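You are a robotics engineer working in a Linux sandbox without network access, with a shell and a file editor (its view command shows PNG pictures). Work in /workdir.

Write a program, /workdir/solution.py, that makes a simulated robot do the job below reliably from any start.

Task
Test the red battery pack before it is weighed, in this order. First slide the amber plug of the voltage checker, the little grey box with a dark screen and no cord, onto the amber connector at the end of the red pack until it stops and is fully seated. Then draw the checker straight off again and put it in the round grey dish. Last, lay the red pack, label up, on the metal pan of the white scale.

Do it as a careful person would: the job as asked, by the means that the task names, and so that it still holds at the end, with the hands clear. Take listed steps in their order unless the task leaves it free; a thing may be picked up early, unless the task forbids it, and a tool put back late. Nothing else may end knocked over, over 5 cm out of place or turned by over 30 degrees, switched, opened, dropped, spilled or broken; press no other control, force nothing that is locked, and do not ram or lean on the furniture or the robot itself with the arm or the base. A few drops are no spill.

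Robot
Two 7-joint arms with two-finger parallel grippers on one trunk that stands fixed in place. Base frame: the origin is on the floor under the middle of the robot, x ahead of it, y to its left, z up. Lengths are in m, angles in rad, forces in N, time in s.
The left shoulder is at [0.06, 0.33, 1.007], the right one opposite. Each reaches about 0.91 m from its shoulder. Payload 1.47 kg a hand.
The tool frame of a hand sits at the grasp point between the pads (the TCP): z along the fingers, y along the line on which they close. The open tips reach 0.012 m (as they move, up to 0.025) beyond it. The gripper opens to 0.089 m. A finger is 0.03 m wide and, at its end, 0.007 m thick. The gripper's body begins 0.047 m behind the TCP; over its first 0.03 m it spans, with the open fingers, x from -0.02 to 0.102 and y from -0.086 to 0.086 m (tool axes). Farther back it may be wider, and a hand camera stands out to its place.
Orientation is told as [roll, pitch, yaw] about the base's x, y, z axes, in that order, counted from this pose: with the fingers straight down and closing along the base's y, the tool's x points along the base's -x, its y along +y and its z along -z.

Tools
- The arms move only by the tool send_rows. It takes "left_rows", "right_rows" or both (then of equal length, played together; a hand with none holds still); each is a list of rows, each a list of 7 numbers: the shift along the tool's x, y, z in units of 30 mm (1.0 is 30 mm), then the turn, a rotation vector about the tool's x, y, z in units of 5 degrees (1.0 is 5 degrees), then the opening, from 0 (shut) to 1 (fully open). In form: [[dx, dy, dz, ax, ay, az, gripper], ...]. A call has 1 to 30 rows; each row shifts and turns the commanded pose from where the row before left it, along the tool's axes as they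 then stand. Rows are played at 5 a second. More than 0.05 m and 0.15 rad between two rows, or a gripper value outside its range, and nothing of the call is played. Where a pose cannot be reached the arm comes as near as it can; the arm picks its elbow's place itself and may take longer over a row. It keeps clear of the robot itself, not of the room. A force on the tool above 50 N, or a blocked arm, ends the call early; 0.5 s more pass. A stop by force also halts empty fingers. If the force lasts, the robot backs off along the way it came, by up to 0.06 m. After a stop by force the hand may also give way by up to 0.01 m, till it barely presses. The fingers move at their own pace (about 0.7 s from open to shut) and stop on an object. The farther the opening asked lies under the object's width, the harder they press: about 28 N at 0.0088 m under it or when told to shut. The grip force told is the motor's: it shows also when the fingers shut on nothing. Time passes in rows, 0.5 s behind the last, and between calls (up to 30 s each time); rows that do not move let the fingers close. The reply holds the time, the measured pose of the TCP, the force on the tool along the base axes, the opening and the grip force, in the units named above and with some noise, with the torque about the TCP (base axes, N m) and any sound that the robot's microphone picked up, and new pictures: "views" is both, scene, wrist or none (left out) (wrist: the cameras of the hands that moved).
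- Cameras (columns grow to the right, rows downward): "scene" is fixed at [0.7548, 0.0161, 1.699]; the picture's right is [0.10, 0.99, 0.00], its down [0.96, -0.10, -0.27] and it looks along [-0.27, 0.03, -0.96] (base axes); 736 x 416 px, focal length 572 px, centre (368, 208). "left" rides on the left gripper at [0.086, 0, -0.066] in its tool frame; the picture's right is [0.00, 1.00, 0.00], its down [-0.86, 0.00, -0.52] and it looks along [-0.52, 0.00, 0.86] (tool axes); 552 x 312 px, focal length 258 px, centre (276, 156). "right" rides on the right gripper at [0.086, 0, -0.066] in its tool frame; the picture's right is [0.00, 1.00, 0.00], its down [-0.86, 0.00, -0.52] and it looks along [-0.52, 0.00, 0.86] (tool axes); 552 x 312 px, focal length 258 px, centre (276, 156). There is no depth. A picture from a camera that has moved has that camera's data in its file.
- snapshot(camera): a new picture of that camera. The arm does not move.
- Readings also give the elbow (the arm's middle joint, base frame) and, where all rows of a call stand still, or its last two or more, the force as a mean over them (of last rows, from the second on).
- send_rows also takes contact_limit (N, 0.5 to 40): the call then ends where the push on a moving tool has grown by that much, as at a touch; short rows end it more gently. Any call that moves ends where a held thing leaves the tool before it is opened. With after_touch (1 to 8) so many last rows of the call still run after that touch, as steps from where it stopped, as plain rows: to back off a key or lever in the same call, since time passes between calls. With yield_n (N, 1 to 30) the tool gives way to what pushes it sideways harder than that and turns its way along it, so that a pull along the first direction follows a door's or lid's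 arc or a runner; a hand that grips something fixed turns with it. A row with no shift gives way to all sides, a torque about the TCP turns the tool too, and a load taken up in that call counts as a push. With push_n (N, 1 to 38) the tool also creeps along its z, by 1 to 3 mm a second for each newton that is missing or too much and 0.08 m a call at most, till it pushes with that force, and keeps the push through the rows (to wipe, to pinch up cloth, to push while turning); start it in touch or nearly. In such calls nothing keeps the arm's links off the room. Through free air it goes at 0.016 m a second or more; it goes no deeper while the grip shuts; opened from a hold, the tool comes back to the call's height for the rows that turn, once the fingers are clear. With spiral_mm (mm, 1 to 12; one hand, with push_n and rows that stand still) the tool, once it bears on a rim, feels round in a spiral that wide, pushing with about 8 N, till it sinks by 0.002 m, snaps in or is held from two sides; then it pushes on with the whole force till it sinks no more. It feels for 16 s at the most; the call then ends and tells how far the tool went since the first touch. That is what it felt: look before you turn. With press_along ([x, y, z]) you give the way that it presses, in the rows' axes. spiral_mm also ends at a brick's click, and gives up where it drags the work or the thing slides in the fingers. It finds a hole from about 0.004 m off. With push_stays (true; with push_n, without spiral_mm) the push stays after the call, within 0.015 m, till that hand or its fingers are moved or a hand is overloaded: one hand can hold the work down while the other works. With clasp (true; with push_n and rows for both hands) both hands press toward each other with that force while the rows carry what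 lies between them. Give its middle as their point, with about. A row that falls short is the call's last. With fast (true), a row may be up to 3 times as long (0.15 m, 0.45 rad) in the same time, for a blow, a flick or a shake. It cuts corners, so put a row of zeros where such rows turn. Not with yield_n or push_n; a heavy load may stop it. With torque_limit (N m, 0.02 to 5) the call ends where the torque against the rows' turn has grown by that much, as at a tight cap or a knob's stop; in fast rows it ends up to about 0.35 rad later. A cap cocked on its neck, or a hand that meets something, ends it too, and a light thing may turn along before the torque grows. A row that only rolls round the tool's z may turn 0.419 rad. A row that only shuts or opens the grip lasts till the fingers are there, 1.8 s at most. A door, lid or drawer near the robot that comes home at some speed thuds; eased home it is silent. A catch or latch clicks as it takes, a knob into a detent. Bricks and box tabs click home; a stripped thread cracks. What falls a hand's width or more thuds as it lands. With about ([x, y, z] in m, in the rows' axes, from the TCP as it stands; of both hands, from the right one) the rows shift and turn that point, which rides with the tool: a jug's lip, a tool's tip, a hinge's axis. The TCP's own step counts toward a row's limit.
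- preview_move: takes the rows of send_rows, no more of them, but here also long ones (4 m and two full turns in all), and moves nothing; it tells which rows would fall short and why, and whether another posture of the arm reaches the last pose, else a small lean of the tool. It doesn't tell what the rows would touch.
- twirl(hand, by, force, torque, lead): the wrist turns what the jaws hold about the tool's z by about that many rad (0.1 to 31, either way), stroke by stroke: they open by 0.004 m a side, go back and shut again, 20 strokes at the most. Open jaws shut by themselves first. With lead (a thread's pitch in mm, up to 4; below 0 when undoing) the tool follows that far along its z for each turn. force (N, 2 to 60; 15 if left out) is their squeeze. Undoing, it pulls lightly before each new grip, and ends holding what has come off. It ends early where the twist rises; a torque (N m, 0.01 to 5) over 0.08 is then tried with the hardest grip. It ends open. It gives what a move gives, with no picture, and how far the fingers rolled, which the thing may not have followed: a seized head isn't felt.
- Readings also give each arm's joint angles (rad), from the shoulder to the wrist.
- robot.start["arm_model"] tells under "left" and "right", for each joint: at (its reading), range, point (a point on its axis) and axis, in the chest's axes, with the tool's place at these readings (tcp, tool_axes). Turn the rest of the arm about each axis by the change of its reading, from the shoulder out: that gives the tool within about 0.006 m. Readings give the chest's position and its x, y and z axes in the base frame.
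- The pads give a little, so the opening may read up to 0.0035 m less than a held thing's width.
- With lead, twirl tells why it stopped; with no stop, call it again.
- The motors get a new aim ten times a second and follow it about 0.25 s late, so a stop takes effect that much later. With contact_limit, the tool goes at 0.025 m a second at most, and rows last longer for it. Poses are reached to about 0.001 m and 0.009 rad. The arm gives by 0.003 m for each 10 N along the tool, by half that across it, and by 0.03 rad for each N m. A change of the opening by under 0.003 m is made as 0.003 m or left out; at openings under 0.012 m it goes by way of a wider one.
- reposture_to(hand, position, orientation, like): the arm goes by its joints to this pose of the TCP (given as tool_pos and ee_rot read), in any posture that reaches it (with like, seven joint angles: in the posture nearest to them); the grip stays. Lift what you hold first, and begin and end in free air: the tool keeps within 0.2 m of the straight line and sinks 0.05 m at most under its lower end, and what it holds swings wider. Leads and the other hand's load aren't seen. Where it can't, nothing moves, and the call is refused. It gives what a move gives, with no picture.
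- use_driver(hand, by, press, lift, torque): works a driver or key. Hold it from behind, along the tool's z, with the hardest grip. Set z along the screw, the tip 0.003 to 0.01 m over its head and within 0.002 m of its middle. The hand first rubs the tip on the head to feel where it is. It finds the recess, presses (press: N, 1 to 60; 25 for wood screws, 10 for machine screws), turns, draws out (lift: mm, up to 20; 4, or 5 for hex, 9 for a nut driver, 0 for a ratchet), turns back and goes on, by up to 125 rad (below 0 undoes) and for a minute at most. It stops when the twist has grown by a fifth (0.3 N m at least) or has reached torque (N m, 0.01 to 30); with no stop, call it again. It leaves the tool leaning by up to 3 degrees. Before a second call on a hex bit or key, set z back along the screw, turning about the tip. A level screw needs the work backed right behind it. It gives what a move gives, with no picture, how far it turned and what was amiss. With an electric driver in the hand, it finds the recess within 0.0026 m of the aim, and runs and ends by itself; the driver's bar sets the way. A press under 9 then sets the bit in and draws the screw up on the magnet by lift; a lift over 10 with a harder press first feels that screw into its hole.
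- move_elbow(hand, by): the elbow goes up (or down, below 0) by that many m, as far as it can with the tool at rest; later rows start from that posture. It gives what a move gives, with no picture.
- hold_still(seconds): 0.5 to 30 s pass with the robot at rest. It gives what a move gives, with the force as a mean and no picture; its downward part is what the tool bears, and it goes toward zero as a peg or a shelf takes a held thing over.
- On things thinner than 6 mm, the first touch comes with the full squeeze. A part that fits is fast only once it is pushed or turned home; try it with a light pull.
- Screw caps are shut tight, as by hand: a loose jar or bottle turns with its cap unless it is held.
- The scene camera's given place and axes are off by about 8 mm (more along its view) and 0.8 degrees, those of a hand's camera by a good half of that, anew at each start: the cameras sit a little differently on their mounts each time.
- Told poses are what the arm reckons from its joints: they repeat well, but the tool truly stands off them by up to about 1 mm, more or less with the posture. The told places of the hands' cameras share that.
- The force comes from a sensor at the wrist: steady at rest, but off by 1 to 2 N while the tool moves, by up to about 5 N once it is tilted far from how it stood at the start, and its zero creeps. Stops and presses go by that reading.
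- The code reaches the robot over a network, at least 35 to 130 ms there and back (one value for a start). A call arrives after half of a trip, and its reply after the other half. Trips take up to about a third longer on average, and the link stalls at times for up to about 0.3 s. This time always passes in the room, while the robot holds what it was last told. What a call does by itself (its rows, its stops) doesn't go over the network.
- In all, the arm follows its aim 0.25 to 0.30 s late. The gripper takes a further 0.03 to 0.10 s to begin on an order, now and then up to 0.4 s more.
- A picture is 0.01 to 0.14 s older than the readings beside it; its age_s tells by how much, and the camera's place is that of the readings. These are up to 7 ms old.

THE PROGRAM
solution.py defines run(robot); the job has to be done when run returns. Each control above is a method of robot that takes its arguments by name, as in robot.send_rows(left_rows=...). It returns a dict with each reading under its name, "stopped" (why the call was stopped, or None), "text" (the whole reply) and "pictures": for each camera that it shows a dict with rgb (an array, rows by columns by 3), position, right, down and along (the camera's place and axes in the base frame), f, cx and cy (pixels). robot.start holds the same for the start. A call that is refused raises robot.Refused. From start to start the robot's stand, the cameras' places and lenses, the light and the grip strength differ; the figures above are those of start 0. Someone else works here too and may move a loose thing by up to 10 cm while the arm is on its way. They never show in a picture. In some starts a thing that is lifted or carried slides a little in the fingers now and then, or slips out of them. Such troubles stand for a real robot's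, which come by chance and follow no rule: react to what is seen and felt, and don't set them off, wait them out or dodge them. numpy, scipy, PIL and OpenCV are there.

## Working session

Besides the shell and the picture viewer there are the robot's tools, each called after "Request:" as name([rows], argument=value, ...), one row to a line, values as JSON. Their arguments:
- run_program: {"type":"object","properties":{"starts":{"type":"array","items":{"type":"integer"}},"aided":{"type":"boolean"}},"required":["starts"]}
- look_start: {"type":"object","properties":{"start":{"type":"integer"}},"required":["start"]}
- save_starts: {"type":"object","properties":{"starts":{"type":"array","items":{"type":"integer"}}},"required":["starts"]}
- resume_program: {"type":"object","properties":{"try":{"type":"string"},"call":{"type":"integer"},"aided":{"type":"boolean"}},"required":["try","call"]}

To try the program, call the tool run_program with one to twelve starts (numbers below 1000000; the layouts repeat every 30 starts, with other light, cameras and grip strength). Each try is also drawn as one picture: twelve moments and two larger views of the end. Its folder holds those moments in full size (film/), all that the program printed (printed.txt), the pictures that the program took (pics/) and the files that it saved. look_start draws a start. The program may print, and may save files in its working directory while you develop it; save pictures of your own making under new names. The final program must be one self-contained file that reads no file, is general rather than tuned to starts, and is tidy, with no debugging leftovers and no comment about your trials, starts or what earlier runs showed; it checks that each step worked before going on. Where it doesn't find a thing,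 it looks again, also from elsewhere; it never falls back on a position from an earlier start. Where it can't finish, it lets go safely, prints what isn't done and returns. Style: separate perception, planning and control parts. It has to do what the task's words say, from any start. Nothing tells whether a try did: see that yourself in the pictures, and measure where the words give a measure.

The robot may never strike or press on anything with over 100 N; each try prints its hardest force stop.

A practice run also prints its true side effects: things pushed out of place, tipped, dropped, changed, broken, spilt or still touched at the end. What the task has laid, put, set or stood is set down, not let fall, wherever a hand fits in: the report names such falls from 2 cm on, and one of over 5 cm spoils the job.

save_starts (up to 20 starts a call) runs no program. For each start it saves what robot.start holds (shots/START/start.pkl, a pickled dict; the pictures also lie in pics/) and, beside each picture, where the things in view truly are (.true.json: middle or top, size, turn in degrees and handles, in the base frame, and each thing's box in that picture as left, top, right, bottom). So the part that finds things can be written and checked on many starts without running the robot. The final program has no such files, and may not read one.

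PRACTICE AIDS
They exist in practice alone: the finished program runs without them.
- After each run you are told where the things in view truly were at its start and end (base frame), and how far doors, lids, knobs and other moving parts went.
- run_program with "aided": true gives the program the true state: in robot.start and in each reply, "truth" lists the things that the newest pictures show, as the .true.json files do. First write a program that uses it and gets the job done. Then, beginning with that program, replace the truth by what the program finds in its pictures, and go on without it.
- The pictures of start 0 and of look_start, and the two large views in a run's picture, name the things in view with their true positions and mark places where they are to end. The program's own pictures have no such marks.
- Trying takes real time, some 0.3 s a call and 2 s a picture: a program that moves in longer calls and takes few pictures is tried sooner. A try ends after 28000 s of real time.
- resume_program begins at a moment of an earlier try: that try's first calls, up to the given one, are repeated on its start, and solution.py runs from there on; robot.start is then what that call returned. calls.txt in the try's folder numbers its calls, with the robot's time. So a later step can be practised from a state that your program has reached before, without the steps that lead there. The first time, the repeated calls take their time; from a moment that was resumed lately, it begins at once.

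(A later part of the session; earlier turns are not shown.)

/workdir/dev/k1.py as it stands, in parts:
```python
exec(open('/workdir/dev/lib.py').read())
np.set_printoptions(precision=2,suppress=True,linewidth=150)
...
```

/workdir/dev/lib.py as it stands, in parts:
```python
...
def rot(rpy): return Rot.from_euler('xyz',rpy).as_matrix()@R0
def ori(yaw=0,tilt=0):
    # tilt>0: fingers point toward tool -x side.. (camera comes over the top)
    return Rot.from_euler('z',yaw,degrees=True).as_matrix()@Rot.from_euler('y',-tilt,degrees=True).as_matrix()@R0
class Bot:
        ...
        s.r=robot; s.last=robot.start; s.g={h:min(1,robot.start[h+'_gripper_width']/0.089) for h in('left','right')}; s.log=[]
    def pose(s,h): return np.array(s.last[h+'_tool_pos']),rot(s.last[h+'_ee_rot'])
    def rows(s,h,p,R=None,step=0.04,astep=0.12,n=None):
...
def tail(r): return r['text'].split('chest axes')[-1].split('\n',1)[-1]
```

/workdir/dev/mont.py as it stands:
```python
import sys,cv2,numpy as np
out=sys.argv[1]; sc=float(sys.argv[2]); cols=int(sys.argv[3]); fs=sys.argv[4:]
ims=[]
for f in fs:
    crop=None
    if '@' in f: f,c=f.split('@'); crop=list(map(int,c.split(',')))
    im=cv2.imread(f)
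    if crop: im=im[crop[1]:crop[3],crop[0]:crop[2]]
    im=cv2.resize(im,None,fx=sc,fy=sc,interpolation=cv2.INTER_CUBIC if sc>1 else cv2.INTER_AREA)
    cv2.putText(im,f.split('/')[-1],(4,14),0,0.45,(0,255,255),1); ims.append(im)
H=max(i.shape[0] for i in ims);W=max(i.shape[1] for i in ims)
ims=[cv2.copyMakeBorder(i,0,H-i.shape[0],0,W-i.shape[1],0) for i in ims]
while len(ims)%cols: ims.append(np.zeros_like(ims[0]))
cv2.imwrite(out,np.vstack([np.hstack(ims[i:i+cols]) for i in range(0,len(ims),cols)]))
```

```bash
cd /workdir; grep -v '^stopped' runs/004_start0/printed.txt | sed 's/stopped in row.*got/STOP/' | cut -c1-190 | head -75; ls runs/004_start0/pics/*.png | xargs -n1 basename | tr '\n' ' '
```

```text
repost right [-0.09  0.19  0.27  1.78 -0.05  1.18  0.19] 0.0 [-0.026, 0.182, 0.194, 1.782, -0.037, 1.18, 0.18] [0.5799, -0.25, 0.9804] 3.9 None
799, -0.25, 0.9804]
right_ee_rot: [-0.002, 0.0, 3.14]
right_contact_force: [-0.1, 0.0, 0.1]
right_ft_torque: [0.0, -0.02, 0.01]
right_gripper_width: 0.0889
right_gripper_force: 0.1
right_joint angles: [-0.026, 0.182, 0.194, 1.782, -0.037, 1.18, 0.18]
right_elbow: [0.1641, -0.3228, 1.2858]
chest position: [-0.0, -0.0001, 1.0071]
chest axes: [[1.0, 0.0, 0.0001], [0.0, 1.0, 0.0], [-0.0001, 0.0, 1.0]]
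repost left [-0.09  0.19  0.27  1.78 -0.05  1.18  0.19] 0.0 [-0.072, 0.187, 0.244, 1.78, -0.049, 1.182, 0.187] [0.5802, 0.2498, 0.98] 7.6 None
  hold [0.5799, -0.2499, 0.9799] [-0.002, 0.0, 3.142] [-0.3, -0.3, -0.1]
  hold [0.58, 0.2497, 0.98] [-0.002, -0.002, 3.138] [0.1, 0.0, 0.1]
[{'name': 'red battery pack', 'centre': [0.711, 0.0, 0.76], 'size': [0.034, 0.021, 0.083], 'yaw': -90.0, 'tilt': 90, 'foot_top_z': [0.75, 0.771]}, {'name': 'voltage checker', 'centre': [0.62
left -> [0.57 0.17 0.9 ] err mm [0.1 0.7 0.8] deg 0.26 None t 11.8 J [0.058, 0.077, 0.232, 2.346, -0.656, 0.265, 0.887] F [0.0, 0.1, -0.3]
  hold [0.57, 0.1703, 0.9006] [0.004, 0.527, -3.138] [-0.2, -0.1, -0.2]
left -> [0.59 0.17 0.82] err mm [ 0.3  0.8 -0.7] deg 0.18 None t 14.2 J [0.178, 0.333, 0.045, 2.231, -1.096, 0.138, 1.279] F [-0.1, -0.1, 0.0]
  hold [0.5901, 0.1697, 0.8192] [0.002, 0.522, -3.138] [-0.3, -0.2, -0.2]
[0.621 0.17  0.756]
left -> [0.601 0.17  0.82 ] err mm [0.2 0.5 0.3] deg 0.3 None t 16.3 J [0.155, 0.354, 0.068, 2.199, -1.049, 0.148, 1.227] F [-0.2, 0.0, 0.0]
  hold [0.6011, 0.1704, 0.8203] [0.002, 0.522, -3.138] [-0.2, -0.1, -0.1]
left -> [0.621 0.17  0.8  ] err mm [ 0.1 -0.4 -0.2] deg 0.43 None t 18.8 J [-0.099, 0.541, 0.417, 1.915, -0.469, 0.602, 0.616] F [0.1, -0.3, 0.3]
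  hold [0.6211, 0.1698, 0.8001] [-0.009, 0.178, 3.138] [0.0, 0.0, 0.1]
left -> [0.651 0.17  0.795] err mm [-0.7 -0.2 -0.7] deg 0.35 None t 21.0 J [-0.096, 0.677, 0.433, 1.693, -0.408, 0.775, 0.524] F [-0.4, -0.1, -0.3]
  hold [0.6506, 0.1702, 0.7946] [0.004, 0.087, 3.14] [0.0, -0.1, -0.1]
left -> [0.6 0.2 0.9] err mm [-0.4 -0.1 -0.3] deg 0.19 None t 23.8 J [-0.218, 0.391, 0.52, 1.785, -0.225, 1.025, 0.389] F [-0.2, -0.1, -0.2]
left -> [0.6  0.32 0.9 ] err mm [ 0.7 -0.9  0.6] deg 0.19 None t 25.3 J [-0.424, 0.339, 0.496, 1.848, -0.187, 1.005, 0.147] F [0.1, -0.4, 0.1]
  hold [0.6008, 0.3196, 0.9005] [-0.002, -0.004, -3.142] [0.1, -0.1, 0.0]
right -> [0.66 0.   0.9 ] err mm [ 0.8 -0.8 -0.2] deg 0.22 None t 29.4 J [0.421, 0.536, 0.152, 1.67, -0.658, 0.572, 1.028] F [0.5, -0.2, 0.1]
  hold [0.6597, 0.0005, 0.8996] [0.004, 0.525, -3.14] [0.6, -0.4, 0.0]
right -> [0.68 0.   0.82] err mm [ 0.4 -0.5 -0.2] deg 0.24 None t 32.7 J [0.449, 0.719, 0.082, 1.604, -0.724, 0.45, 1.101] F [0.6, -0.3, 0.1]
  hold [0.6803, -0.0006, 0.8201] [-0.004, 0.522, 3.138] [0.5, -0.2, 0.2]
right -> [ 0.58 -0.03  0.85] err mm [-0.2 -0.7  0.1] deg 0.3 None t 35.6 J [0.209, 0.586, 0.387, 1.621, -0.262, 0.983, 0.682] F [0.0, -0.3, -0.4]
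  hold [0.58, -0.0301, 0.8504] [0.005, 0.002, -3.14] [-0.3, 0.0, 0.1]
right -> [ 0.58 -0.03  0.79] err mm [0.2 0.7 0.2] deg 0.11 None t 37.9 J [0.229, 0.682, 0.356, 1.651, -0.291, 0.862, 0.7] F [0.0, -0.1, 0.3]
  hold [0.5799, -0.0296, 0.7897] [-0.003, 0.0, -3.14] [0.0, -0.2, -0.2]
  hold [0.5799, -0.0296, 0.7897] [-0.003, 0.0, -3.14] [-0.3, -0.6, -0.1]
W 0.0889
right -> [ 0.58  -0.03   0.755] err mm [0.2 0.5 7.8] deg 0.11 STOP t 45.0 J [0.241, 0.73, 0.337, 1.655, -0.307, 0.808, 0.71] F [-0.1, -0.4, 0.4]
  hold [0.5802, -0.0296, 0.7628] [-0.001, 0.0, -3.14] [-0.3, -0.1, 0.3]
right -> [ 0.58  -0.03   0.785] err mm [-0.7 -0.4 -0.8] deg 0.11 None t 47.3 J [0.232, 0.688, 0.349, 1.66, -0.291, 0.846, 0.7] F [-0.1, -0.2, -0.3]
  hold [0.5798, -0.0306, 0.7849] [-0.004, 0.0, 3.135] [-0.4, 0.2, -0.3]
W 0.0707
right -> [ 0.58  -0.03   0.755] err mm [-0.2 -0.2 13.5] deg 0.15 STOP t 52.2 J [0.241, 0.716, 0.339, 1.658, -0.3, 0.819, 0.705] F [0.2, -0.6, 0.5]
  hold [0.5796, -0.03, 0.7685] [-0.002, -0.002, -3.14] [-0.1, -0.4, 0.4]
right -> [ 0.58  -0.03   0.785] err mm [-0.2 -0.2 -0.4] deg 0.43 None t 54.3 J [0.243, 0.691, 0.342, 1.648, -0.291, 0.859, 0.703] F [-0.2, -0.1, 0.0]
  hold [0.5801, -0.0301, 0.7849] [0.007, -0.002, -3.14] [-0.3, -0.4, -0.1]
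W 0.0528
right -> [ 0.58  -0.03   0.755] err mm [ 0.6  0.2 17.8] deg 0.43 STOP t 58.7 J [0.248, 0.714, 0.333, 1.648, -0.298, 0.836, 0.707] F [-0.4, -0.2, 0.7]
  hold [0.5806, -0.0296, 0.7728] [0.007, -0.002, -3.14] [-0.2, -0.1, 0.2]
right -> [ 0.58  -0.03   0.785] err mm [ 0.1 -1.5  0.3] deg 0.43 None t 61.0 J [0.236, 0.682, 0.342, 1.663, -0.284, 0.841, 0.703] F [-0.2, 0.0, -0.1]
  hold [0.5801, -0.03, 0.7853] [-0.003, 0.002, 3.135] [0.2, -0.1, 0.1]
W 0.0447
right -> [ 0.58  -0.03   0.755] err mm [ 0.1 -0.7 18.9] deg 0.27 STOP t 65.5 J [0.243, 0.703, 0.335, 1.662, -0.293, 0.822, 0.702] F [0.2, 0.1, 0.4]
  hold [0.58, -0.0307, 0.7739] [-0.004, 0.004, -3.14] [-0.3, 0.0, 0.4]
right -> [ 0.58  -0.03   0.785] err mm [ 0.   0.  -0.5] deg 0.34 None t 67.6 J [0.239, 0.686, 0.34, 1.662, -0.284, 0.841, 0.698] F [0.0, 0.1, -0.4]
  hold [0.5798, -0.0299, 0.7855] [-0.004, 0.004, -3.14] [-0.1, -0.1, -0.3]
W 0.0359
right -> [ 0.58  -0.03   0.755] err mm [-0.2  0.2 19.7] deg 0.27 STOP t 72.0 J [0.244, 0.702, 0.333, 1.662, -0.29, 0.824, 0.7] F [-0.2, -0.5, 0.4]
  hold [0.5798, -0.0297, 0.7748] [-0.004, 0.004, -3.14] [-0.2, 0.0, -0.1]
right -> [ 0.58  -0.03   0.785] err mm [-0.5 -0.3 -0.4] deg 0.6 None t 74.3 J [0.246, 0.691, 0.335, 1.648, -0.281, 0.86, 0.703] F [-0.2, -0.2, -0.3]
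  hold [0.5796, -0.0299, 0.7852] [0.004, -0.007, 3.135] [-0.3, -0.1, 0.0]
W 0.0268
right -> [ 0.58  -0.03   0.755] err mm [ 0.3 -0.3 20.6] deg 0.6 STOP t 78.7 J [0.25, 0.707, 0.33, 1.646, -0.286, 0.843, 0.705] F [-0.6, 0.1, 0.7]
  hold [0.5803, -0.0302, 0.7756] [0.004, -0.007, 3.135] [-0.1, -0.2, 0.2]
right -> [ 0.58  -0.03   0.785] err mm [-0.7  0.  -0.7] deg 0.32 None t 80.8 J [0.25, 0.686, 0.333, 1.655, -0.286, 0.85, 0.7] F [-0.4, -0.1, -0.2]
  hold [0.5793, -0.0303, 0.7844] [0.0, 0.003, -3.14] [0.2, -0.1, 0.1]
W 0.0
right -> [ 0.58  -0.03   0.755] err mm [-0.6 -0.3 19.4] deg 0.15 STOP t 85.4 J [0.25, 0.702, 0.328, 1.662, -0.288, 0.824, 0.7] F [-0.4, -0.1, 0.6]
  hold [0.5794, -0.0302, 0.7744] [0.0, 0.003, -3.14] [-0.2, -0.1, 0.4]
right -> [ 0.58  -0.03   0.785] err mm [ 0.3  0.7 -0.5] deg 0.19 None t 87.5 J [0.248, 0.686, 0.332, 1.656, -0.281, 0.845, 0.695] F [0.1, 0.0, -0.1]
000_left.png 000_right.png 000_scene.png 005_right.png 007_left.png 008_scene.png 011_left.png 015_left.png 018_left.png 021_left.png 025_left.png 030_left.png 033_right.png 037_right.png 040_right.png 044_right.png 047_right.png 054_right.png 061_right.png 068_right.png 075_right.png 082_right.png 089_right.png 
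```

```bash
cd /workdir; P=runs/004_start0/pics; python3 dev/mont.py v/a.png 1 3 $P/{005_right,007_left,011_left,015_left,021_left,025_left,033_right,037_right,040_right,044_right,075_right,089_right}.png;  python3 dev/mont.py v/b.png 5 3 $P/025_left.png@226,90,326,210 $P/021_left.png@226,130,326,250 runs/003_start0/pics/007_left.png@220,150,320,270
```

```text
(no output)
```

View /workdir/v/a.png

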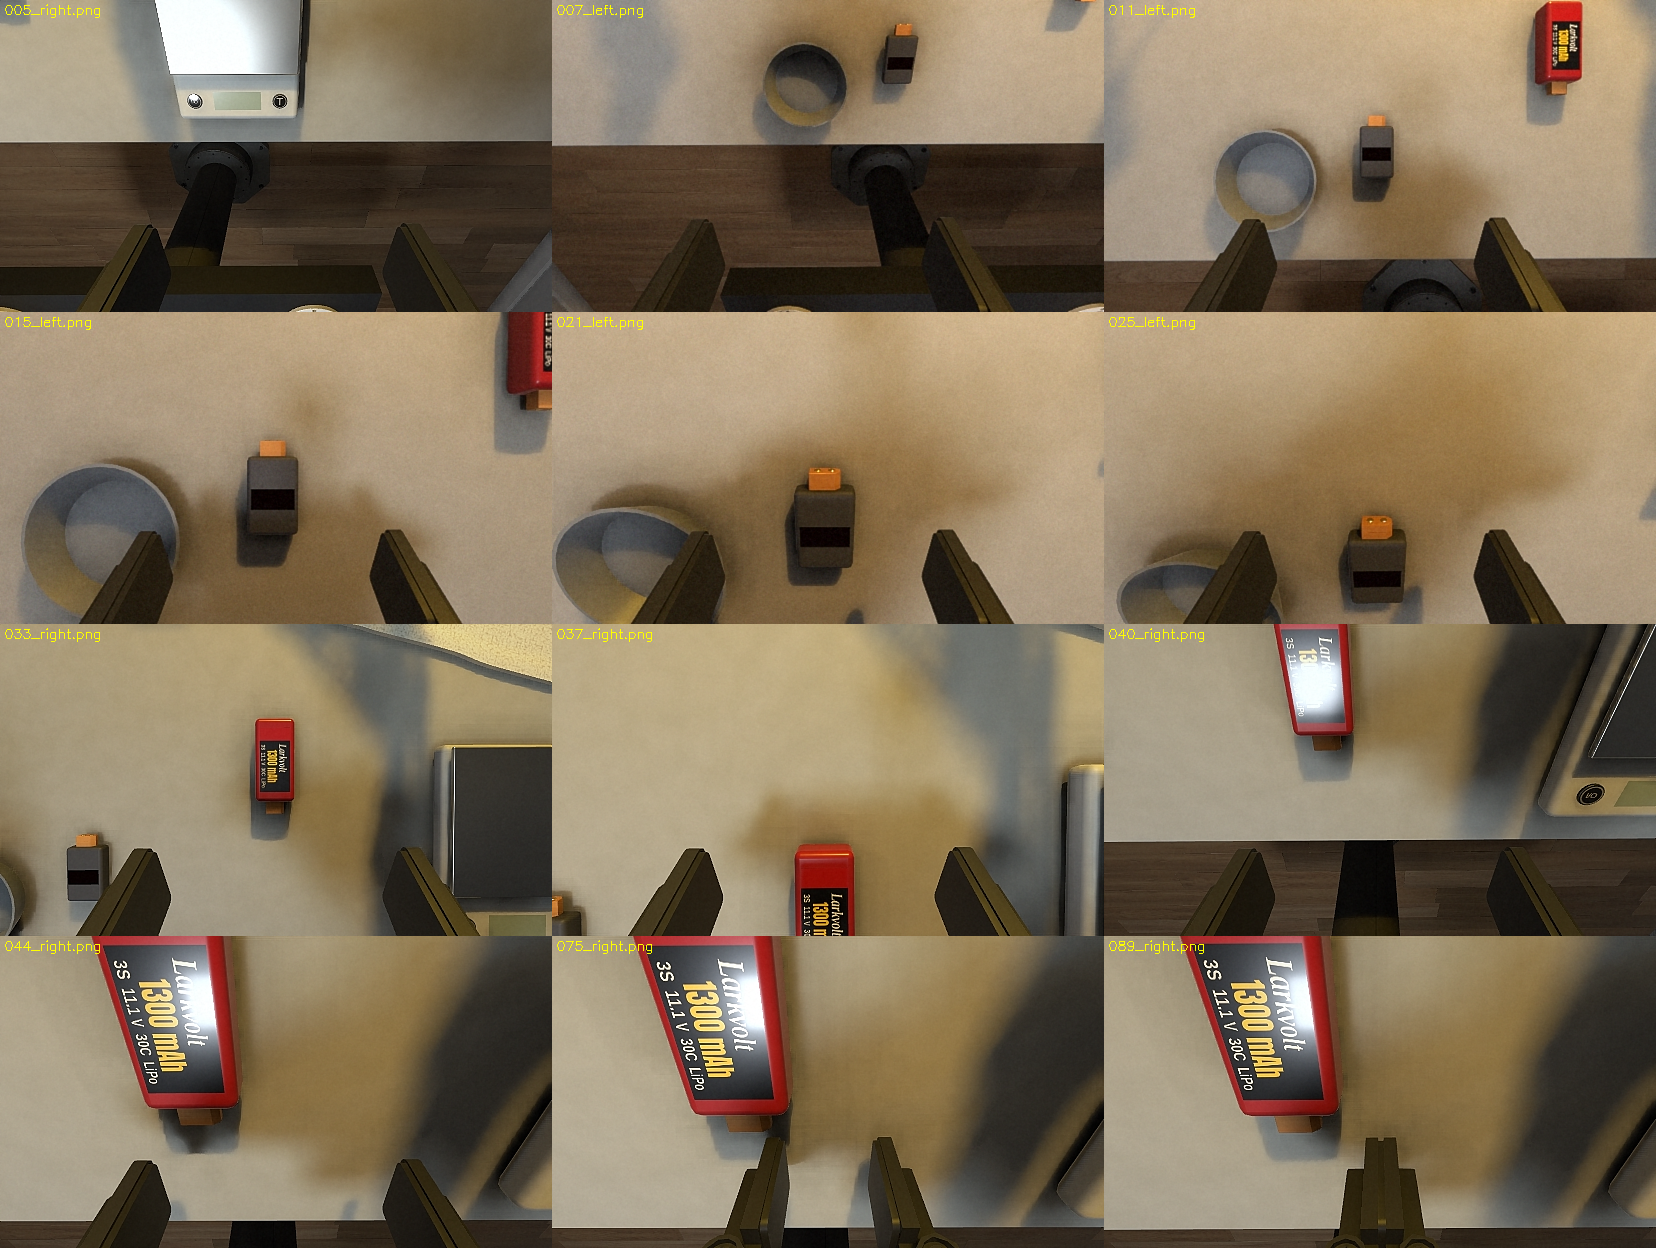

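```bash
cd /workdir; P=runs/004_start0/pics; python3 dev/mont.py v/b.png 6 3 $P/025_left.png@230,190,316,300 runs/003_start0/pics/009_left.png@228,175,318,265 runs/003_start0/pics/007_left.png@226,160,316,250
```

```text
(no output)
```

View /workdir/v/b.png

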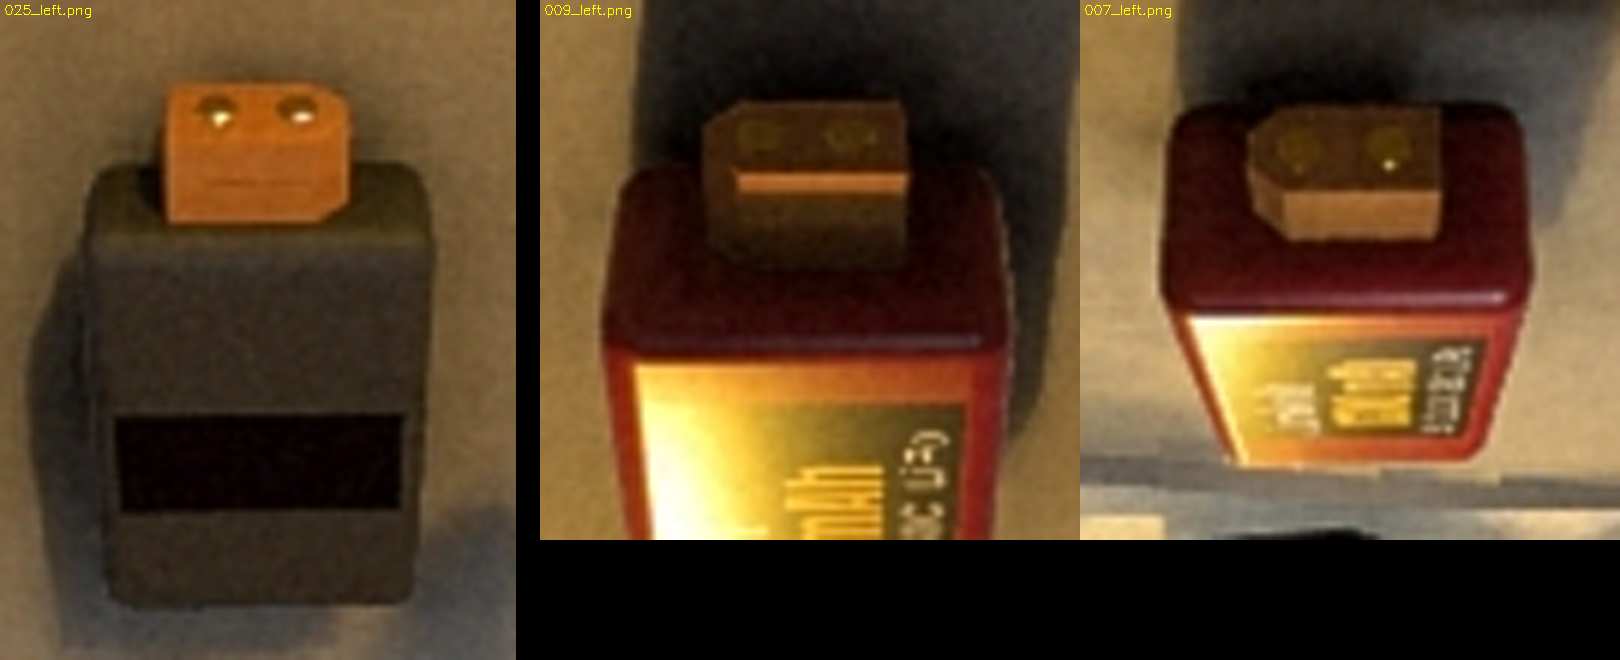

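```bash
cd /workdir; cat > dev/lib2.py <<'E'
exec(open('/workdir/dev/lib.py').read())
np.set_printoptions(precision=4,suppress=True,linewidth=170)
def ext(w): return np.interp(w,[0,.015,.0268,.0359,.0447,.0528,.0707,.0889],[.0244,.0254,.0255,.0249,.0239,.0226,.0185,.0128])
class B2:
    def __init__(s,robot):
        s.r=robot; s.last=robot.start; s.log=[]; s.truth={}
        s.g={h:min(1,robot.start[h+'_gripper_width']/0.089) for h in('left','right')}
        s.cmd={h:s.pose(h) for h in('left','right')}; s.note(robot.start)
    def note(s,r):
        for t in r.get('truth') or []:
            if 'centre' in t: s.truth[t['name']]=t
    def pose(s,h): return np.array(s.last[h+'_tool_pos']),rot(s.last[h+'_ee_rot'])
    def F(s,h): return np.array(s.last[h+'_contact_force'])
    def send(s,**k):
        s.last=s.r.send_rows(**k); return s.last
    def move(s,h,p,R=None,step=0.03,quiet=False,**k):
        p0,Ra=s.cmd[h]; R=Ra if R is None else R; p=np.array(p,float)
        rv=Rot.from_matrix(Ra.T@R).as_rotvec(); d=p-p0
        n=max(1,int(np.ceil(max(np.linalg.norm(d)/step,np.linalg.norm(rv)/0.13))))
        rows=[];Rc=Ra
        for i in range(n):
            rows.append([float(x) for x in[*(Rc.T@d/n/0.03),*(np.degrees(rv/n)/5),s.g[h]]]); Rc=Rc@Rot.from_rotvec(rv/n).as_matrix()
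        s.cmd[h]=(p,R)
        for i in range(0,n,30):
            r=s.send(**{h+'_rows':rows[i:i+30]},**k)
            if r['stopped']:
                q,Q=s.pose(h)
                if 'as was asked' in r['stopped'] and np.linalg.norm(rv)<1e-6: s.cmd[h]=(p0+d*((q-p0)@d)/(d@d),R)
                else: s.cmd[h]=(q,Q)
                break
        q,Q=s.pose(h)
        if not quiet: print(h[0],'->',p,'err',np.round((q-p)*1e3,1),round(np.degrees(Rot.from_matrix(Q.T@R).magnitude()),1),(r['stopped'] or '')[:60],'t',r['t'],'F',r[h+'_contact_force'],'w',r[h+'_gripper_width'],tail(r)[:300] if not r['stopped'] and 'chest' not in tail(r) and not tail(r).startswith(':') else '')
        return r
    def by(s,h,d,**k): return s.move(h,s.cmd[h][0]+np.array(d),**k)
    def grip(s,h,w,n=1):
        s.g[h]=min(1,w/0.089); r=s.send(**{h+'_rows':[[0,0,0,0,0,0,s.g[h]]]*n}); print(h[0],'grip',w,r[h+'_gripper_width'],r[h+'_gripper_force'],r[h+'_contact_force'],r[h+'_ft_torque'],r[h+'_tool_pos']); return r
    def snap(s,c,tag=''):
        r=s.r.snapshot(camera=c); s.note(r); r['state']={k:v for k,v in s.last.items() if k!='pictures'}; s.log.append((tag,c,r)); return r
    def save(s,name='log.pkl'): pickle.dump(s.log,open(name,'wb'))
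    def repost(s,h,p,R,like):
        repost(s,h,p,R,like); s.cmd[h]=(np.array(p,float),R)
    def obj(s,name):
        t=s.truth[name]; psi=t['yaw']+(-90 if False else 0)
        return np.array(t['centre']),t['yaw']
def gp(xy,yaw,tilt,w,clear=0.002,up=0):
    R=ori(yaw,tilt); tip=np.array([xy[0],xy[1],0.75+clear+0.012*abs(np.sin(np.radians(tilt)))+up])
    return tip-ext(w)*R[:,2],R
E
cat > solution.py <<'E'
exec(open('/workdir/dev/lib2.py').read())
P,C='red battery pack','voltage checker'
def run(robot):
    b=B2(robot)
    b.repost('right',[0.58,-0.25,0.95],ori(180,-30),[0.0,0.5,0.3,1.8,0,1.2,0.3])
    b.repost('left',[0.58,0.25,0.95],ori(180,-30),[0.0,0.5,0.3,1.8,0,1.2,0.3])
    y0=b.truth[P]['centre'][1]+0.04; x0=0.61
    def where(h,n,yaw,tilt,off):
        for _ in range(4):
            c=np.array(b.truth[n]['centre'])[:2]; d=b.truth[n]['yaw']+90 if yaw in(180,) else b.truth[n]['yaw']%180
            d=(d+90)%180-90
            b.move(h,*gp(c+off,yaw+d,tilt,0.033,up=0.04)); b.snap(h,n);b.snap('scene');print(b.truth[n])
            if np.linalg.norm(np.array(b.truth[n]['centre'])[:2]-c)<0.002: return c+off,yaw+d
    for h,n,off,dst,psi in(('right',P,[0.0055,0],[x0,y0-0.047],90),('left',C,[-0.005,0],[x0,y0+0.06],90)):
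        c=np.array(b.truth[n]['centre'])
        b.move(h,[c[0]-0.03,c[1],0.88],ori(180,-30)); b.snap(h,n)
        c,yaw=where(h,n,180,-12,np.array(off))
        b.grip(h,0.06)
        b.move(h,*gp(c,yaw,-12,0.033),step=0.01); b.snap(h,n)
        b.grip(h,0.0);b.snap(h,'held')
        b.by(h,[0,0,0.015],step=0.005);b.snap(h,'held')
        b.move(h,*gp(dst,psi,-12,0.033,up=0.015),step=0.015);b.snap(h,'held')
        print(b.last[h+'_joint angles'])
        b.by(h,[0,0,-0.02],step=0.002,contact_limit=3);b.grip(h,0.089);b.snap(h,n)
        b.by(h,[0,0,0.05]);b.snap(h,n)
        if h=='right':
            b.move(h,*gp(dst,psi,12,0.033,up=0.04));b.snap(h,n)
            b.move(h,*gp([dst[0],dst[1]-0.15],psi,-25,0.033,up=0.12));b.snap(h,n)
        else:
            for yaw in(45,0,-45,-90):
                b.move(h,*gp(dst,yaw,0 if yaw!=-90 else 12,0.033,up=0.04));b.snap(h,n)
            print(b.last[h+'_joint angles'])
    b.snap('scene');print(b.truth[P],b.truth[C])
    b.move('right',*gp([x0,y0-0.047],90,12,0.033,up=0.04));b.snap('right',P)
    for h,dst,psi in(('right',[x0,y0-0.047],90),('left',[x0,y0+0.06],-90)):
        b.grip(h,0.05)
        b.move(h,*gp(dst,psi,12,0.033),step=0.01); b.snap(h)
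        b.grip(h,0.0);b.snap(h,'held');print(b.last[h+'_joint angles'])
    b.snap('right');b.snap('scene');print(b.truth[P],b.truth[C])
    b.save()
E
```

```text
(no output)
```

Request:
run_program(starts=[3], aided=true)

```text
start 3: the program ran to its end; ended at 67 s after 67 calls; force stops 1, the hardest at 50 N; side effects: pack red is still touched; picture: runs/005_start3/film.png
truly, at the start (base frame, m): red battery pack middle [0.711, 0.0, 0.76], turned -90.0 degrees; voltage checker middle [0.621, 0.17, 0.756], turned -90.0 degrees; grey parts dish middle [0.59, 0.27, 0.76], turned -90.0 degrees; scale pan top [0.664, -0.21, 0.78], turned -90.0 degrees; scale power button middle [0.572, -0.165, 0.772], slid to -0.0 (shut 0.0, open 0.002); tare button middle [0.572, -0.255, 0.772], slid to -0.0 (shut 0.0, open 0.002); bench scale middle [0.64, -0.21, 0.761], turned -90.0 degrees; scale pan middle [0.664, -0.21, 0.778], slid to 0.0001 (shut -0.001, open 0.004)
truly, at the end (base frame, m): red battery pack middle [0.609, -0.003, 0.76], turned -180.0 degrees; voltage checker middle [0.608, 0.092, 0.756], turned -180.0 degrees; grey parts dish middle [0.59, 0.27, 0.76], turned -90.0 degrees; scale pan top [0.664, -0.21, 0.78], turned -90.0 degrees; bench scale middle [0.64, -0.21, 0.761], turned -90.0 degrees; scale pan middle [0.664, -0.21, 0.778], slid to 0.0001 (shut -0.001, open 0.004); tare button middle [0.572, -0.255, 0.772], slid to -0.0 (shut 0.0, open 0.002); spare radio receiver middle [0.92, -0.094, 0.763], turned -63.0 degrees; five-wire signal lead middle [0.907, -0.156, 0.757], turned -90.0 degrees; motor bell middle [0.936, -0.12, 0.925], turned to 0.0 degrees (shut 0.0, open 360.0); red propeller nut middle [0.936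, -0.12, 0.947], turned -90.0 degrees; four-wire signal lead middle [0.957, -0.219, 0.758], turned -90.0 degrees; black battery lead middle [1.015, 0.067, 0.783]; red battery lead middle [1.017, 0.063, 0.785]
truly, parts that move: scale power button slides from 0 (shut) to 2 (open) mm: -0 at the start, -0 to -0 on the way, -0 at the end; tare button slides from 0 (shut) to 2 (open) mm: -0 at the start, -0 to -0 on the way, -0 at the end; scale pan slides from -1 (shut) to 4 (open) mm: 0.1 at the start, 0.1 to 0.1 on the way, 0.1 at the end; motor bell turns from 0 (shut) to 360 (open) degrees: 0 at the start, 0 to 0 on the way, 0 at the end; pliers handle turns from 0 (shut) to 35 (open) degrees: -0 at the start, -0 to -0 on the way, -0 at the end
[0.1, 0.1, -0.1] [-0.02, 0.02, 0.0] [0.61, 0.1703, 0.8191]
l -> [0.6108 0.17   0.779 ] err [-1.2  0.5  0.4] 0.4  t 36.8 F [-0.2, -0.2, 0.0] w 0.06 
l grip 0.0 0.032 27.9 [0.0, 0.0, 0.0] [0.01, 0.0, 0.0] [0.6095, 0.1706, 0.7794]
l -> [0.6108 0.17   0.794 ] err [-1.1  0.   0.6] 0.4  t 40.0 F [0.2, -0.3, -0.4] w 0.032 
l -> [0.61   0.1052 0.794 ] err [-1.4 -0.4 -0. ] 0.4  t 43.3 F [0.1, -0.2, -0.8] w 0.032 
[-0.363, 0.789, 0.82, 1.761, -0.496, 0.785, -0.953]
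l -> [0.61   0.1052 0.774 ] err [-1.3  0.1  5.3] 0.3 stopped in row 10 (left hand): the force on the tool changed t 45.9 F [0.2, -0.3, 0.3] w 0.032 
l grip 0.089 0.0888 0.0 [0.3, 0.0, 0.1] [0.0, 0.04, 0.0] [0.6086, 0.1055, 0.7792]
l -> [0.61   0.1052 0.8293] err [-1.6 -0.  -0.2] 0.3  t 48.2 F [0.2, 0.0, -0.4] w 0.0888 
l -> [0.61   0.1    0.8171] err [-1.4 -0.4  0.3] 0.4  t 50.3 F [0.4, -0.7, 0.0] w 0.0888 
l -> [0.61   0.1    0.8171] err [-1.2  0.1  0.6] 0.2  t 52.3 F [-0.1, 0.0, 0.0] w 0.0888 
l -> [0.61   0.1    0.8171] err [-1.7  0.1 -0.1] 0.5  t 54.4 F [-0.1, 0.1, -0.3] w 0.0888 
l -> [0.61   0.1052 0.819 ] err [-0.8 -2.8 -1.7] 34.9  t 55.6 F [0.0, 0.4, -0.2] w 0.0888 
[-0.555, 1.546, 1.682, 1.616, -1.527, 1.632, -3.061]
{'name': 'red battery pack', 'centre': [0.609, -0.003, 0.76], 'size': [0.034, 0.021, 0.083], 'yaw': -180.0, 'tilt': 90, 'foot_top_z': [0.75, 0.771]} {'name': 'voltage checker', 'centre': [0.609, 0.095, 0.756], 'size': [0.032, 0.013, 0.058], 'yaw': 180.0, 'tilt': 90, 'foot_top_z': [0.75, 0.763]}
r -> [ 0.61   -0.0122  0.819 ] err [-0.2  0.7  1.2] 0.2  t 57.6 F [0.1, -0.3, 0.0] w 0.0888 
r grip 0.05 0.0499 0.1 [0.1, -0.1, 0.3] [0.0, 0.02, 0.01] [0.6096, -0.0121, 0.8199]
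r -> [ 0.61   -0.0122  0.779 ] err [-0.5 -0.1  0.9] 0.3  t 60.4 F [0.2, -0.1, 0.1] w 0.0499 
r grip 0.0 0.034 27.4 [0.1, -0.1, 0.2] [0.01, 0.0, 0.02] [0.6095, -0.0124, 0.7798]
[0.309, 0.728, 0.204, 1.611, 0.086, 0.721, 1.962]
l grip 0.05 0.0499 0.0 [0.1, 0.1, -0.2] [-0.02, 0.01, 0.0] [0.6089, 0.102, 0.8174]
l -> [0.61   0.1052 0.779 ] err [-4.3  1.1  5.4] 34.7  t 65.1 F [1.4, 0.8, 9.2] w 0.0513 
l grip 0.0 0.0 22.7 [0.1, 0.1, 0.4] [-0.04, 0.04, -0.01] [0.6066, 0.1064, 0.7882]
[-0.588, 1.581, 1.639, 1.662, -1.573, 1.581, -3.054]
{'name': 'red battery pack', 'centre': [0.609, -0.003, 0.76], 'size': [0.034, 0.021, 0.083], 'yaw': -180.0, 'tilt': 90, 'foot_top_z': [0.75, 0.771]} {'name': 'voltage checker', 'centre': [0.608, 0.092, 0.756], 'size': [0.032, 0.013, 0.058], 'yaw': -180.0, 'tilt': 90, 'foot_top_z': [0.75, 0.763]}
```

```bash
cd /workdir; cut -c1-200 runs/005_start3/printed.txt | head -32; grep -n -i "force\|stop" runs/005_start3/calls.txt | head; ls runs/005_start3/pics/*.png | xargs -n1 basename | tr '\n' ' '
```

```text
repost right [-0.1  -0.06  0.26  2.37 -0.21  0.32  0.34] 0.0 [-0.01, -0.061, 0.166, 2.375, -0.23, 0.314, 0.356] [0.5803, -0.2507, 0.9495] 3.9 None
repost left [-0.1  -0.06  0.26  2.38 -0.21  0.32  0.34] 0.0 [-0.065, -0.061, 0.22, 2.372, -0.202, 0.321, 0.33] [0.5804, 0.2503, 0.9501] 8.0 None
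r -> [0.681 0.    0.88 ] err [-0.2 -0.3 -0.4] 0.3  t 10.6 F [0.2, 0.1, 0.3] w 0.0888 
r -> [0.7113 0.     0.819 ] err [ 0.2 -0.2  0.4] 0.2  t 12.7 F [-0.1, -0.1, 0.1] w 0.0888 
{'name': 'red battery pack', 'centre': [0.711, 0.0, 0.76], 'size': [0.034, 0.021, 0.083], 'yaw': -90.0, 'tilt': 90, 'foot_top_z': [0.75, 0.771]}
r grip 0.06 0.06 0.0 [0.1, 0.1, -0.1] [-0.03, 0.02, -0.01] [0.711, 0.0, 0.8202]
r -> [0.7113 0.     0.779 ] err [-0.5  0.3 -0.1] 0.2  t 16.4 F [0.2, -0.1, 0.3] w 0.06 
r grip 0.0 0.034 27.9 [0.4, 0.1, 0.4] [-0.01, 0.08, 0.01] [0.7109, 0.0003, 0.7791]
r -> [0.7113 0.     0.794 ] err [-0.7 -0.1  0.3] 0.2  t 19.4 F [0.3, 0.4, -1.0] w 0.034 
r -> [ 0.61   -0.0018  0.794 ] err [-1.   0.2 -0.4] 0.2  t 22.7 F [0.1, -0.2, -1.1] w 0.034 
[0.553, 0.876, 0.068, 1.234, -0.246, 1.162, 2.281]
r -> [ 0.61   -0.0018  0.774 ] err [-0.6  0.1  5.1] 0.2 stopped in row 10 (right hand): the force on the tool change t 25.3 F [0.3, 0.3, 0.0] w 0.034 
r grip 0.089 0.0888 0.1 [0.1, 0.0, 0.3] [0.01, 0.01, 0.0] [0.6094, -0.0018, 0.7791]
r -> [ 0.61   -0.0018  0.8291] err [-0.8  0.2 -0. ] 0.2  t 27.6 F [0.0, -0.2, 0.0] w 0.0888 
r -> [ 0.61   -0.0122  0.819 ] err [-0.8  0.3  0.4] 0.3  t 29.2 F [0.3, -0.3, -0.1] w 0.0888 
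r -> [ 0.61   -0.1464  0.8998] err [-1.1  0.1  0.4] 0.2  t 31.2 F [-0.1, 0.0, 0.5] w 0.0888 
l -> [0.591 0.17  0.88 ] err [-0.4  0.6  0.8] 0.2  t 32.6 F [0.3, -0.1, 0.1] w 0.0888 
l -> [0.6108 0.17   0.819 ] err [-0.6  0.2  0.2] 0.5  t 33.9 F [0.2, 0.1, 0.1] w 0.0888 
{'name': 'voltage checker', 'centre': [0.621, 0.17, 0.756], 'size': [0.032, 0.013, 0.058], 'yaw': -90.0, 'tilt': 90, 'foot_top_z': [0.75, 0.763]}
l grip 0.06 0.06 0.0 [0.1, 0.1, -0.1] [-0.02, 0.02, 0.0] [0.61, 0.1703, 0.8191]
l -> [0.6108 0.17   0.779 ] err [-1.2  0.5  0.4] 0.4  t 36.8 F [-0.2, -0.2, 0.0] w 0.06 
l grip 0.0 0.032 27.9 [0.0, 0.0, 0.0] [0.01, 0.0, 0.0] [0.6095, 0.1706, 0.7794]
l -> [0.6108 0.17   0.794 ] err [-1.1  0.   0.6] 0.4  t 40.0 F [0.2, -0.3, -0.4] w 0.032 
l -> [0.61   0.1052 0.794 ] err [-1.4 -0.4 -0. ] 0.4  t 43.3 F [0.1, -0.2, -0.8] w 0.032 
[-0.363, 0.789, 0.82, 1.761, -0.496, 0.785, -0.953]
l -> [0.61   0.1052 0.774 ] err [-1.3  0.1  5.3] 0.3 stopped in row 10 (left hand): the force on the tool changed t 45.9 F [0.2, -0.3, 0.3] w 0.032 
l grip 0.089 0.0888 0.0 [0.3, 0.0, 0.1] [0.0, 0.04, 0.0] [0.6086, 0.1055, 0.7792]
l -> [0.61   0.1052 0.8293] err [-1.6 -0.  -0.2] 0.3  t 48.2 F [0.2, 0.0, -0.4] w 0.0888 
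l -> [0.61   0.1    0.8171] err [-1.4 -0.4  0.3] 0.4  t 50.3 F [0.4, -0.7, 0.0] w 0.0888 
l -> [0.61   0.1    0.8171] err [-1.2  0.1  0.6] 0.2  t 52.3 F [-0.1, 0.0, 0.0] w 0.0888 
l -> [0.61   0.1    0.8171] err [-1.7  0.1 -0.1] 0.5  t 54.4 F [-0.1, 0.1, -0.3] w 0.0888 
l -> [0.61   0.1052 0.819 ] err [-0.8 -2.8 -1.7] 34.9  t 55.6 F [0.0, 0.4, -0.2] w 0.0888 
000_left.png 000_right.png 000_scene.png 005_right.png 007_right.png 008_scene.png 011_right.png 014_right.png 016_right.png 018_right.png 022_right.png 024_right.png 026_right.png 029_right.png 031_left.png 033_left.png 034_scene.png 037_left.png 039_left.png 042_left.png 044_left.png 048_left.png 050_left.png 052_left.png 055_left.png 057_left.png 059_left.png 060_scene.png 062_right.png 065_right.png 068_right.png 071_left.png 073_left.png 074_right.png 075_scene.png 
```

```bash
cd /workdir; python3 - <<'E'
s=open('dev/lib2.py').read()
s=s.replace("p0,Ra=s.cmd[h]; R=Ra if R is None else R;","p0,Ra=s.pose(h); R=Ra if R is None else R;")
s=s.replace("def by(s,h,d,**k): return s.move(h,s.cmd[h][0]+np.array(d),**k)","def by(s,h,d,**k): return s.move(h,s.pose(h)[0]+np.array(d),**k)")
s=s.replace("        return r\n    def by","        if not r['stopped'] and np.degrees(Rot.from_matrix(Q.T@R).magnitude())>4: raise RuntimeError(r['text'])\n        return r\n    def by")
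open('dev/lib2.py','w').write(s)
s=open('solution.py').read()
s=s.replace("for yaw in(45,0,-45,-90):","for yaw in(135,180,225,-90):").replace("step=0.01); b.snap","step=0.01,contact_limit=5); b.snap")
open('solution.py','w').write(s)
E
```

```text
(no output)
```

Request:
run_program(starts=[3], aided=true)

```text
start 3: the program ran to its end; ended at 68 s after 67 calls; force stops 0; side effects: volt checker is still touched; picture: runs/006_start3/film.png
truly, at the start (base frame, m): red battery pack middle [0.711, 0.0, 0.76], turned -90.0 degrees; voltage checker middle [0.621, 0.17, 0.756], turned -90.0 degrees; grey parts dish middle [0.59, 0.27, 0.76], turned -90.0 degrees; scale pan top [0.664, -0.21, 0.78], turned -90.0 degrees; scale power button middle [0.572, -0.165, 0.772], slid to -0.0 (shut 0.0, open 0.002); tare button middle [0.572, -0.255, 0.772], slid to -0.0 (shut 0.0, open 0.002); bench scale middle [0.64, -0.21, 0.761], turned -90.0 degrees; scale pan middle [0.664, -0.21, 0.778], slid to 0.0001 (shut -0.001, open 0.004)
truly, at the end (base frame, m): red battery pack middle [0.575, 0.032, 0.76], turned -174.0 degrees; voltage checker middle [0.61, 0.096, 0.757], turned -180.0 degrees; grey parts dish middle [0.59, 0.27, 0.76], turned -90.0 degrees; scale pan top [0.664, -0.21, 0.78], turned -90.0 degrees; bench scale middle [0.64, -0.21, 0.761], turned -90.0 degrees; scale pan middle [0.664, -0.21, 0.778], slid to 0.0001 (shut -0.001, open 0.004); tare button middle [0.572, -0.255, 0.772], slid to -0.0 (shut 0.0, open 0.002); spare radio receiver middle [0.92, -0.094, 0.763], turned -63.0 degrees; five-wire signal lead middle [0.907, -0.156, 0.757], turned -90.0 degrees; motor bell middle [0.936, -0.12, 0.925], turned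 to 0.0 degrees (shut 0.0, open 360.0); red propeller nut middle [0.936, -0.12, 0.947], turned -90.0 degrees; black battery lead middle [1.015, 0.067, 0.783]; four-wire signal lead middle [0.957, -0.219, 0.758], turned -90.0 degrees; red battery lead middle [1.017, 0.063, 0.785]
truly, parts that move: scale power button slides from 0 (shut) to 2 (open) mm: -0 at the start, -0 to -0 on the way, -0 at the end; tare button slides from 0 (shut) to 2 (open) mm: -0 at the start, -0 to -0 on the way, -0 at the end; scale pan slides from -1 (shut) to 4 (open) mm: 0.1 at the start, 0.1 to 0.1 on the way, 0.1 at the end; motor bell turns from 0 (shut) to 360 (open) degrees: 0 at the start, 0 to 0 on the way, 0 at the end; pliers handle turns from 0 (shut) to 35 (open) degrees: -0 at the start, -0 to -0 on the way, -0 at the end
0.1698, 0.8182]
l -> [0.6108 0.17   0.779 ] err [-0.4  0.  -0.2] 0.1  t 36.5 F [0.0, 0.1, -0.1] w 0.06 
l grip 0.0 0.032 27.7 [0.1, -0.1, -0.2] [0.01, 0.0, 0.01] [0.6103, 0.17, 0.7787]
l -> [0.6103 0.17   0.7937] err [ 0.  -0.4  0.6] 0.0  t 39.8 F [0.5, -0.6, -0.4] w 0.032 
l -> [0.61   0.1052 0.794 ] err [0.2 0.8 0.4] 0.1  t 43.1 F [0.2, -0.2, -0.4] w 0.032 
[-0.295, 0.738, 0.728, 1.768, -0.387, 0.754, -1.014]
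l -> [0.6102 0.106  0.7744] err [0.4 0.1 4.4] 0.1 stopped in row 10 (left hand): the force on the tool changed t 45.8 F [0.2, 0.1, -0.1] w 0.032 
l grip 0.089 0.0888 0.1 [0.2, 0.0, 0.1] [0.01, 0.02, -0.01] [0.6097, 0.1053, 0.7788]
l -> [0.6097 0.1053 0.8288] err [-0.2  0.3  0.4] 0.0  t 48.0 F [0.6, 0.1, -0.1] w 0.0888 
l -> [0.61   0.1    0.8171] err [ 1.3  0.5 -0.2] 0.0  t 50.0 F [0.0, 0.3, -0.5] w 0.0888 
l -> [0.61   0.1    0.8171] err [-0.5 -0.2 -0.1] 0.4  t 52.1 F [0.2, -0.1, -0.1] w 0.0888 
l -> [0.61   0.1    0.8171] err [ 0.1  0.6 -0.4] 0.4  t 54.0 F [0.2, 0.3, -0.4] w 0.0888 
l -> [0.61   0.1052 0.819 ] err [-0.2 -0.3  0.2] 0.5  t 56.0 F [0.3, -0.1, -0.4] w 0.0888 
[0.187, 0.55, 0.168, 1.765, 0.152, 0.775, 1.799]
{'name': 'red battery pack', 'centre': [0.61, -0.002, 0.76], 'size': [0.034, 0.021, 0.083], 'yaw': 180.0, 'tilt': 90, 'foot_top_z': [0.75, 0.771]} {'name': 'voltage checker', 'centre': [0.611, 0.096, 0.756], 'size': [0.032, 0.013, 0.058], 'yaw': -180.0, 'tilt': 90, 'foot_top_z': [0.75, 0.763]}
r -> [ 0.61   -0.0122  0.819 ] err [-0.2  0.5 -0. ] 0.2  t 58.0 F [-0.1, -0.1, 0.3] w 0.0888 
r grip 0.05 0.0499 0.0 [-0.1, -0.2, 0.2] [0.01, 0.0, 0.01] [0.6099, -0.0121, 0.819]
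r -> [ 0.61   -0.0122  0.779 ] err [0.4 0.3 6.8] 0.2 stopped in row 4 (right hand): the force on the tool changed t 61.5 F [0.2, -0.5, 1.0] w 0.0499 
r grip 0.0 0.0 20.0 [0.2, -0.2, 0.4] [0.0, 0.04, 0.0] [0.6101, -0.0124, 0.7856]
[0.37, 0.71, 0.126, 1.607, 0.162, 0.735, 1.916]
l grip 0.05 0.0499 0.1 [0.4, -0.1, -0.3] [0.0, 0.05, -0.02] [0.6099, 0.1048, 0.819]
l -> [0.61   0.1052 0.779 ] err [-0.1 -0.1 -0.3] 0.3  t 66.2 F [0.1, -0.2, -0.4] w 0.0499 
l grip 0.0 0.032 28.5 [-0.1, -0.1, -0.1] [0.0, -0.03, 0.0] [0.6099, 0.105, 0.7789]
[0.188, 0.62, 0.166, 1.784, 0.161, 0.681, 1.775]
{'name': 'red battery pack', 'centre': [0.575, 0.032, 0.76], 'size': [0.034, 0.021, 0.083], 'yaw': -174.0, 'tilt': 90, 'foot_top_z': [0.75, 0.771]} {'name': 'voltage checker', 'centre': [0.61, 0.096, 0.757], 'size': [0.032, 0.013, 0.058], 'yaw': -180.0, 'tilt': 90, 'foot_top_z': [0.75, 0.763]}
```

```bash
cd /workdir; cat > dev/tl.py <<'E'
import pickle,sys,numpy as np
L=pickle.load(open(sys.argv[1]+'/log.pkl','rb'))
for i,(tag,c,r) in enumerate(L):
    st=r['state']
    print(i,c,st['t'],st.get(c+'_tool_pos'),[(t['name'][:3],t['centre'],t['yaw']) for t in r.get('truth',[]) if t['name'] in('red battery pack','voltage checker')])
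E
python3 dev/tl.py runs/006_start3 | tail -12; cd runs/006_start3/pics; python3 /workdir/dev/mont.py /workdir/v/a.png 1 3 $(ls *.png | tail -7 | head -6)
```

```text
20 left 50.0 [0.6113, 0.1005, 0.8169] [('red', [0.61, -0.002, 0.76], 180.0), ('vol', [0.611, 0.096, 0.756], -180.0)]
21 left 52.1 [0.6095, 0.0998, 0.817] [('red', [0.61, -0.002, 0.76], 180.0), ('vol', [0.611, 0.096, 0.756], -180.0)]
22 left 54.0 [0.6101, 0.1006, 0.8167] [('red', [0.61, -0.002, 0.76], 180.0), ('vol', [0.611, 0.096, 0.756], -180.0)]
23 left 56.0 [0.6098, 0.1049, 0.8192] [('red', [0.61, -0.002, 0.76], 180.0), ('vol', [0.611, 0.096, 0.756], -180.0)]
24 scene 56.0 None [('red', [0.61, -0.002, 0.76], 180.0), ('vol', [0.611, 0.096, 0.756], -180.0)]
25 right 58.0 [0.6098, -0.0117, 0.819] [('red', [0.559, 0.033, 0.76], 180.0), ('vol', [0.611, 0.096, 0.756], -180.0)]
26 right 61.5 [0.6104, -0.0119, 0.7858] [('red', [0.56, 0.033, 0.76], -180.0), ('vol', [0.611, 0.096, 0.756], -180.0)]
27 right 62.8 [0.6101, -0.0124, 0.7856] [('red', [0.575, 0.032, 0.76], -174.0), ('vol', [0.611, 0.096, 0.756], -180.0)]
28 left 66.2 [0.6099, 0.1051, 0.7787] [('red', [0.575, 0.032, 0.76], -174.0), ('vol', [0.611, 0.096, 0.756], -180.0)]
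29 left 67.5 [0.6099, 0.105, 0.7789] [('red', [0.575, 0.032, 0.76], -174.0), ('vol', [0.61, 0.096, 0.757], -180.0)]
30 right 67.5 [0.6101, -0.0124, 0.7857] [('red', [0.575, 0.032, 0.76], -174.0), ('vol', [0.61, 0.096, 0.757], -180.0)]
31 scene 67.5 None [('red', [0.575, 0.032, 0.76], -174.0), ('vol', [0.61, 0.096, 0.757], -180.0)]
```

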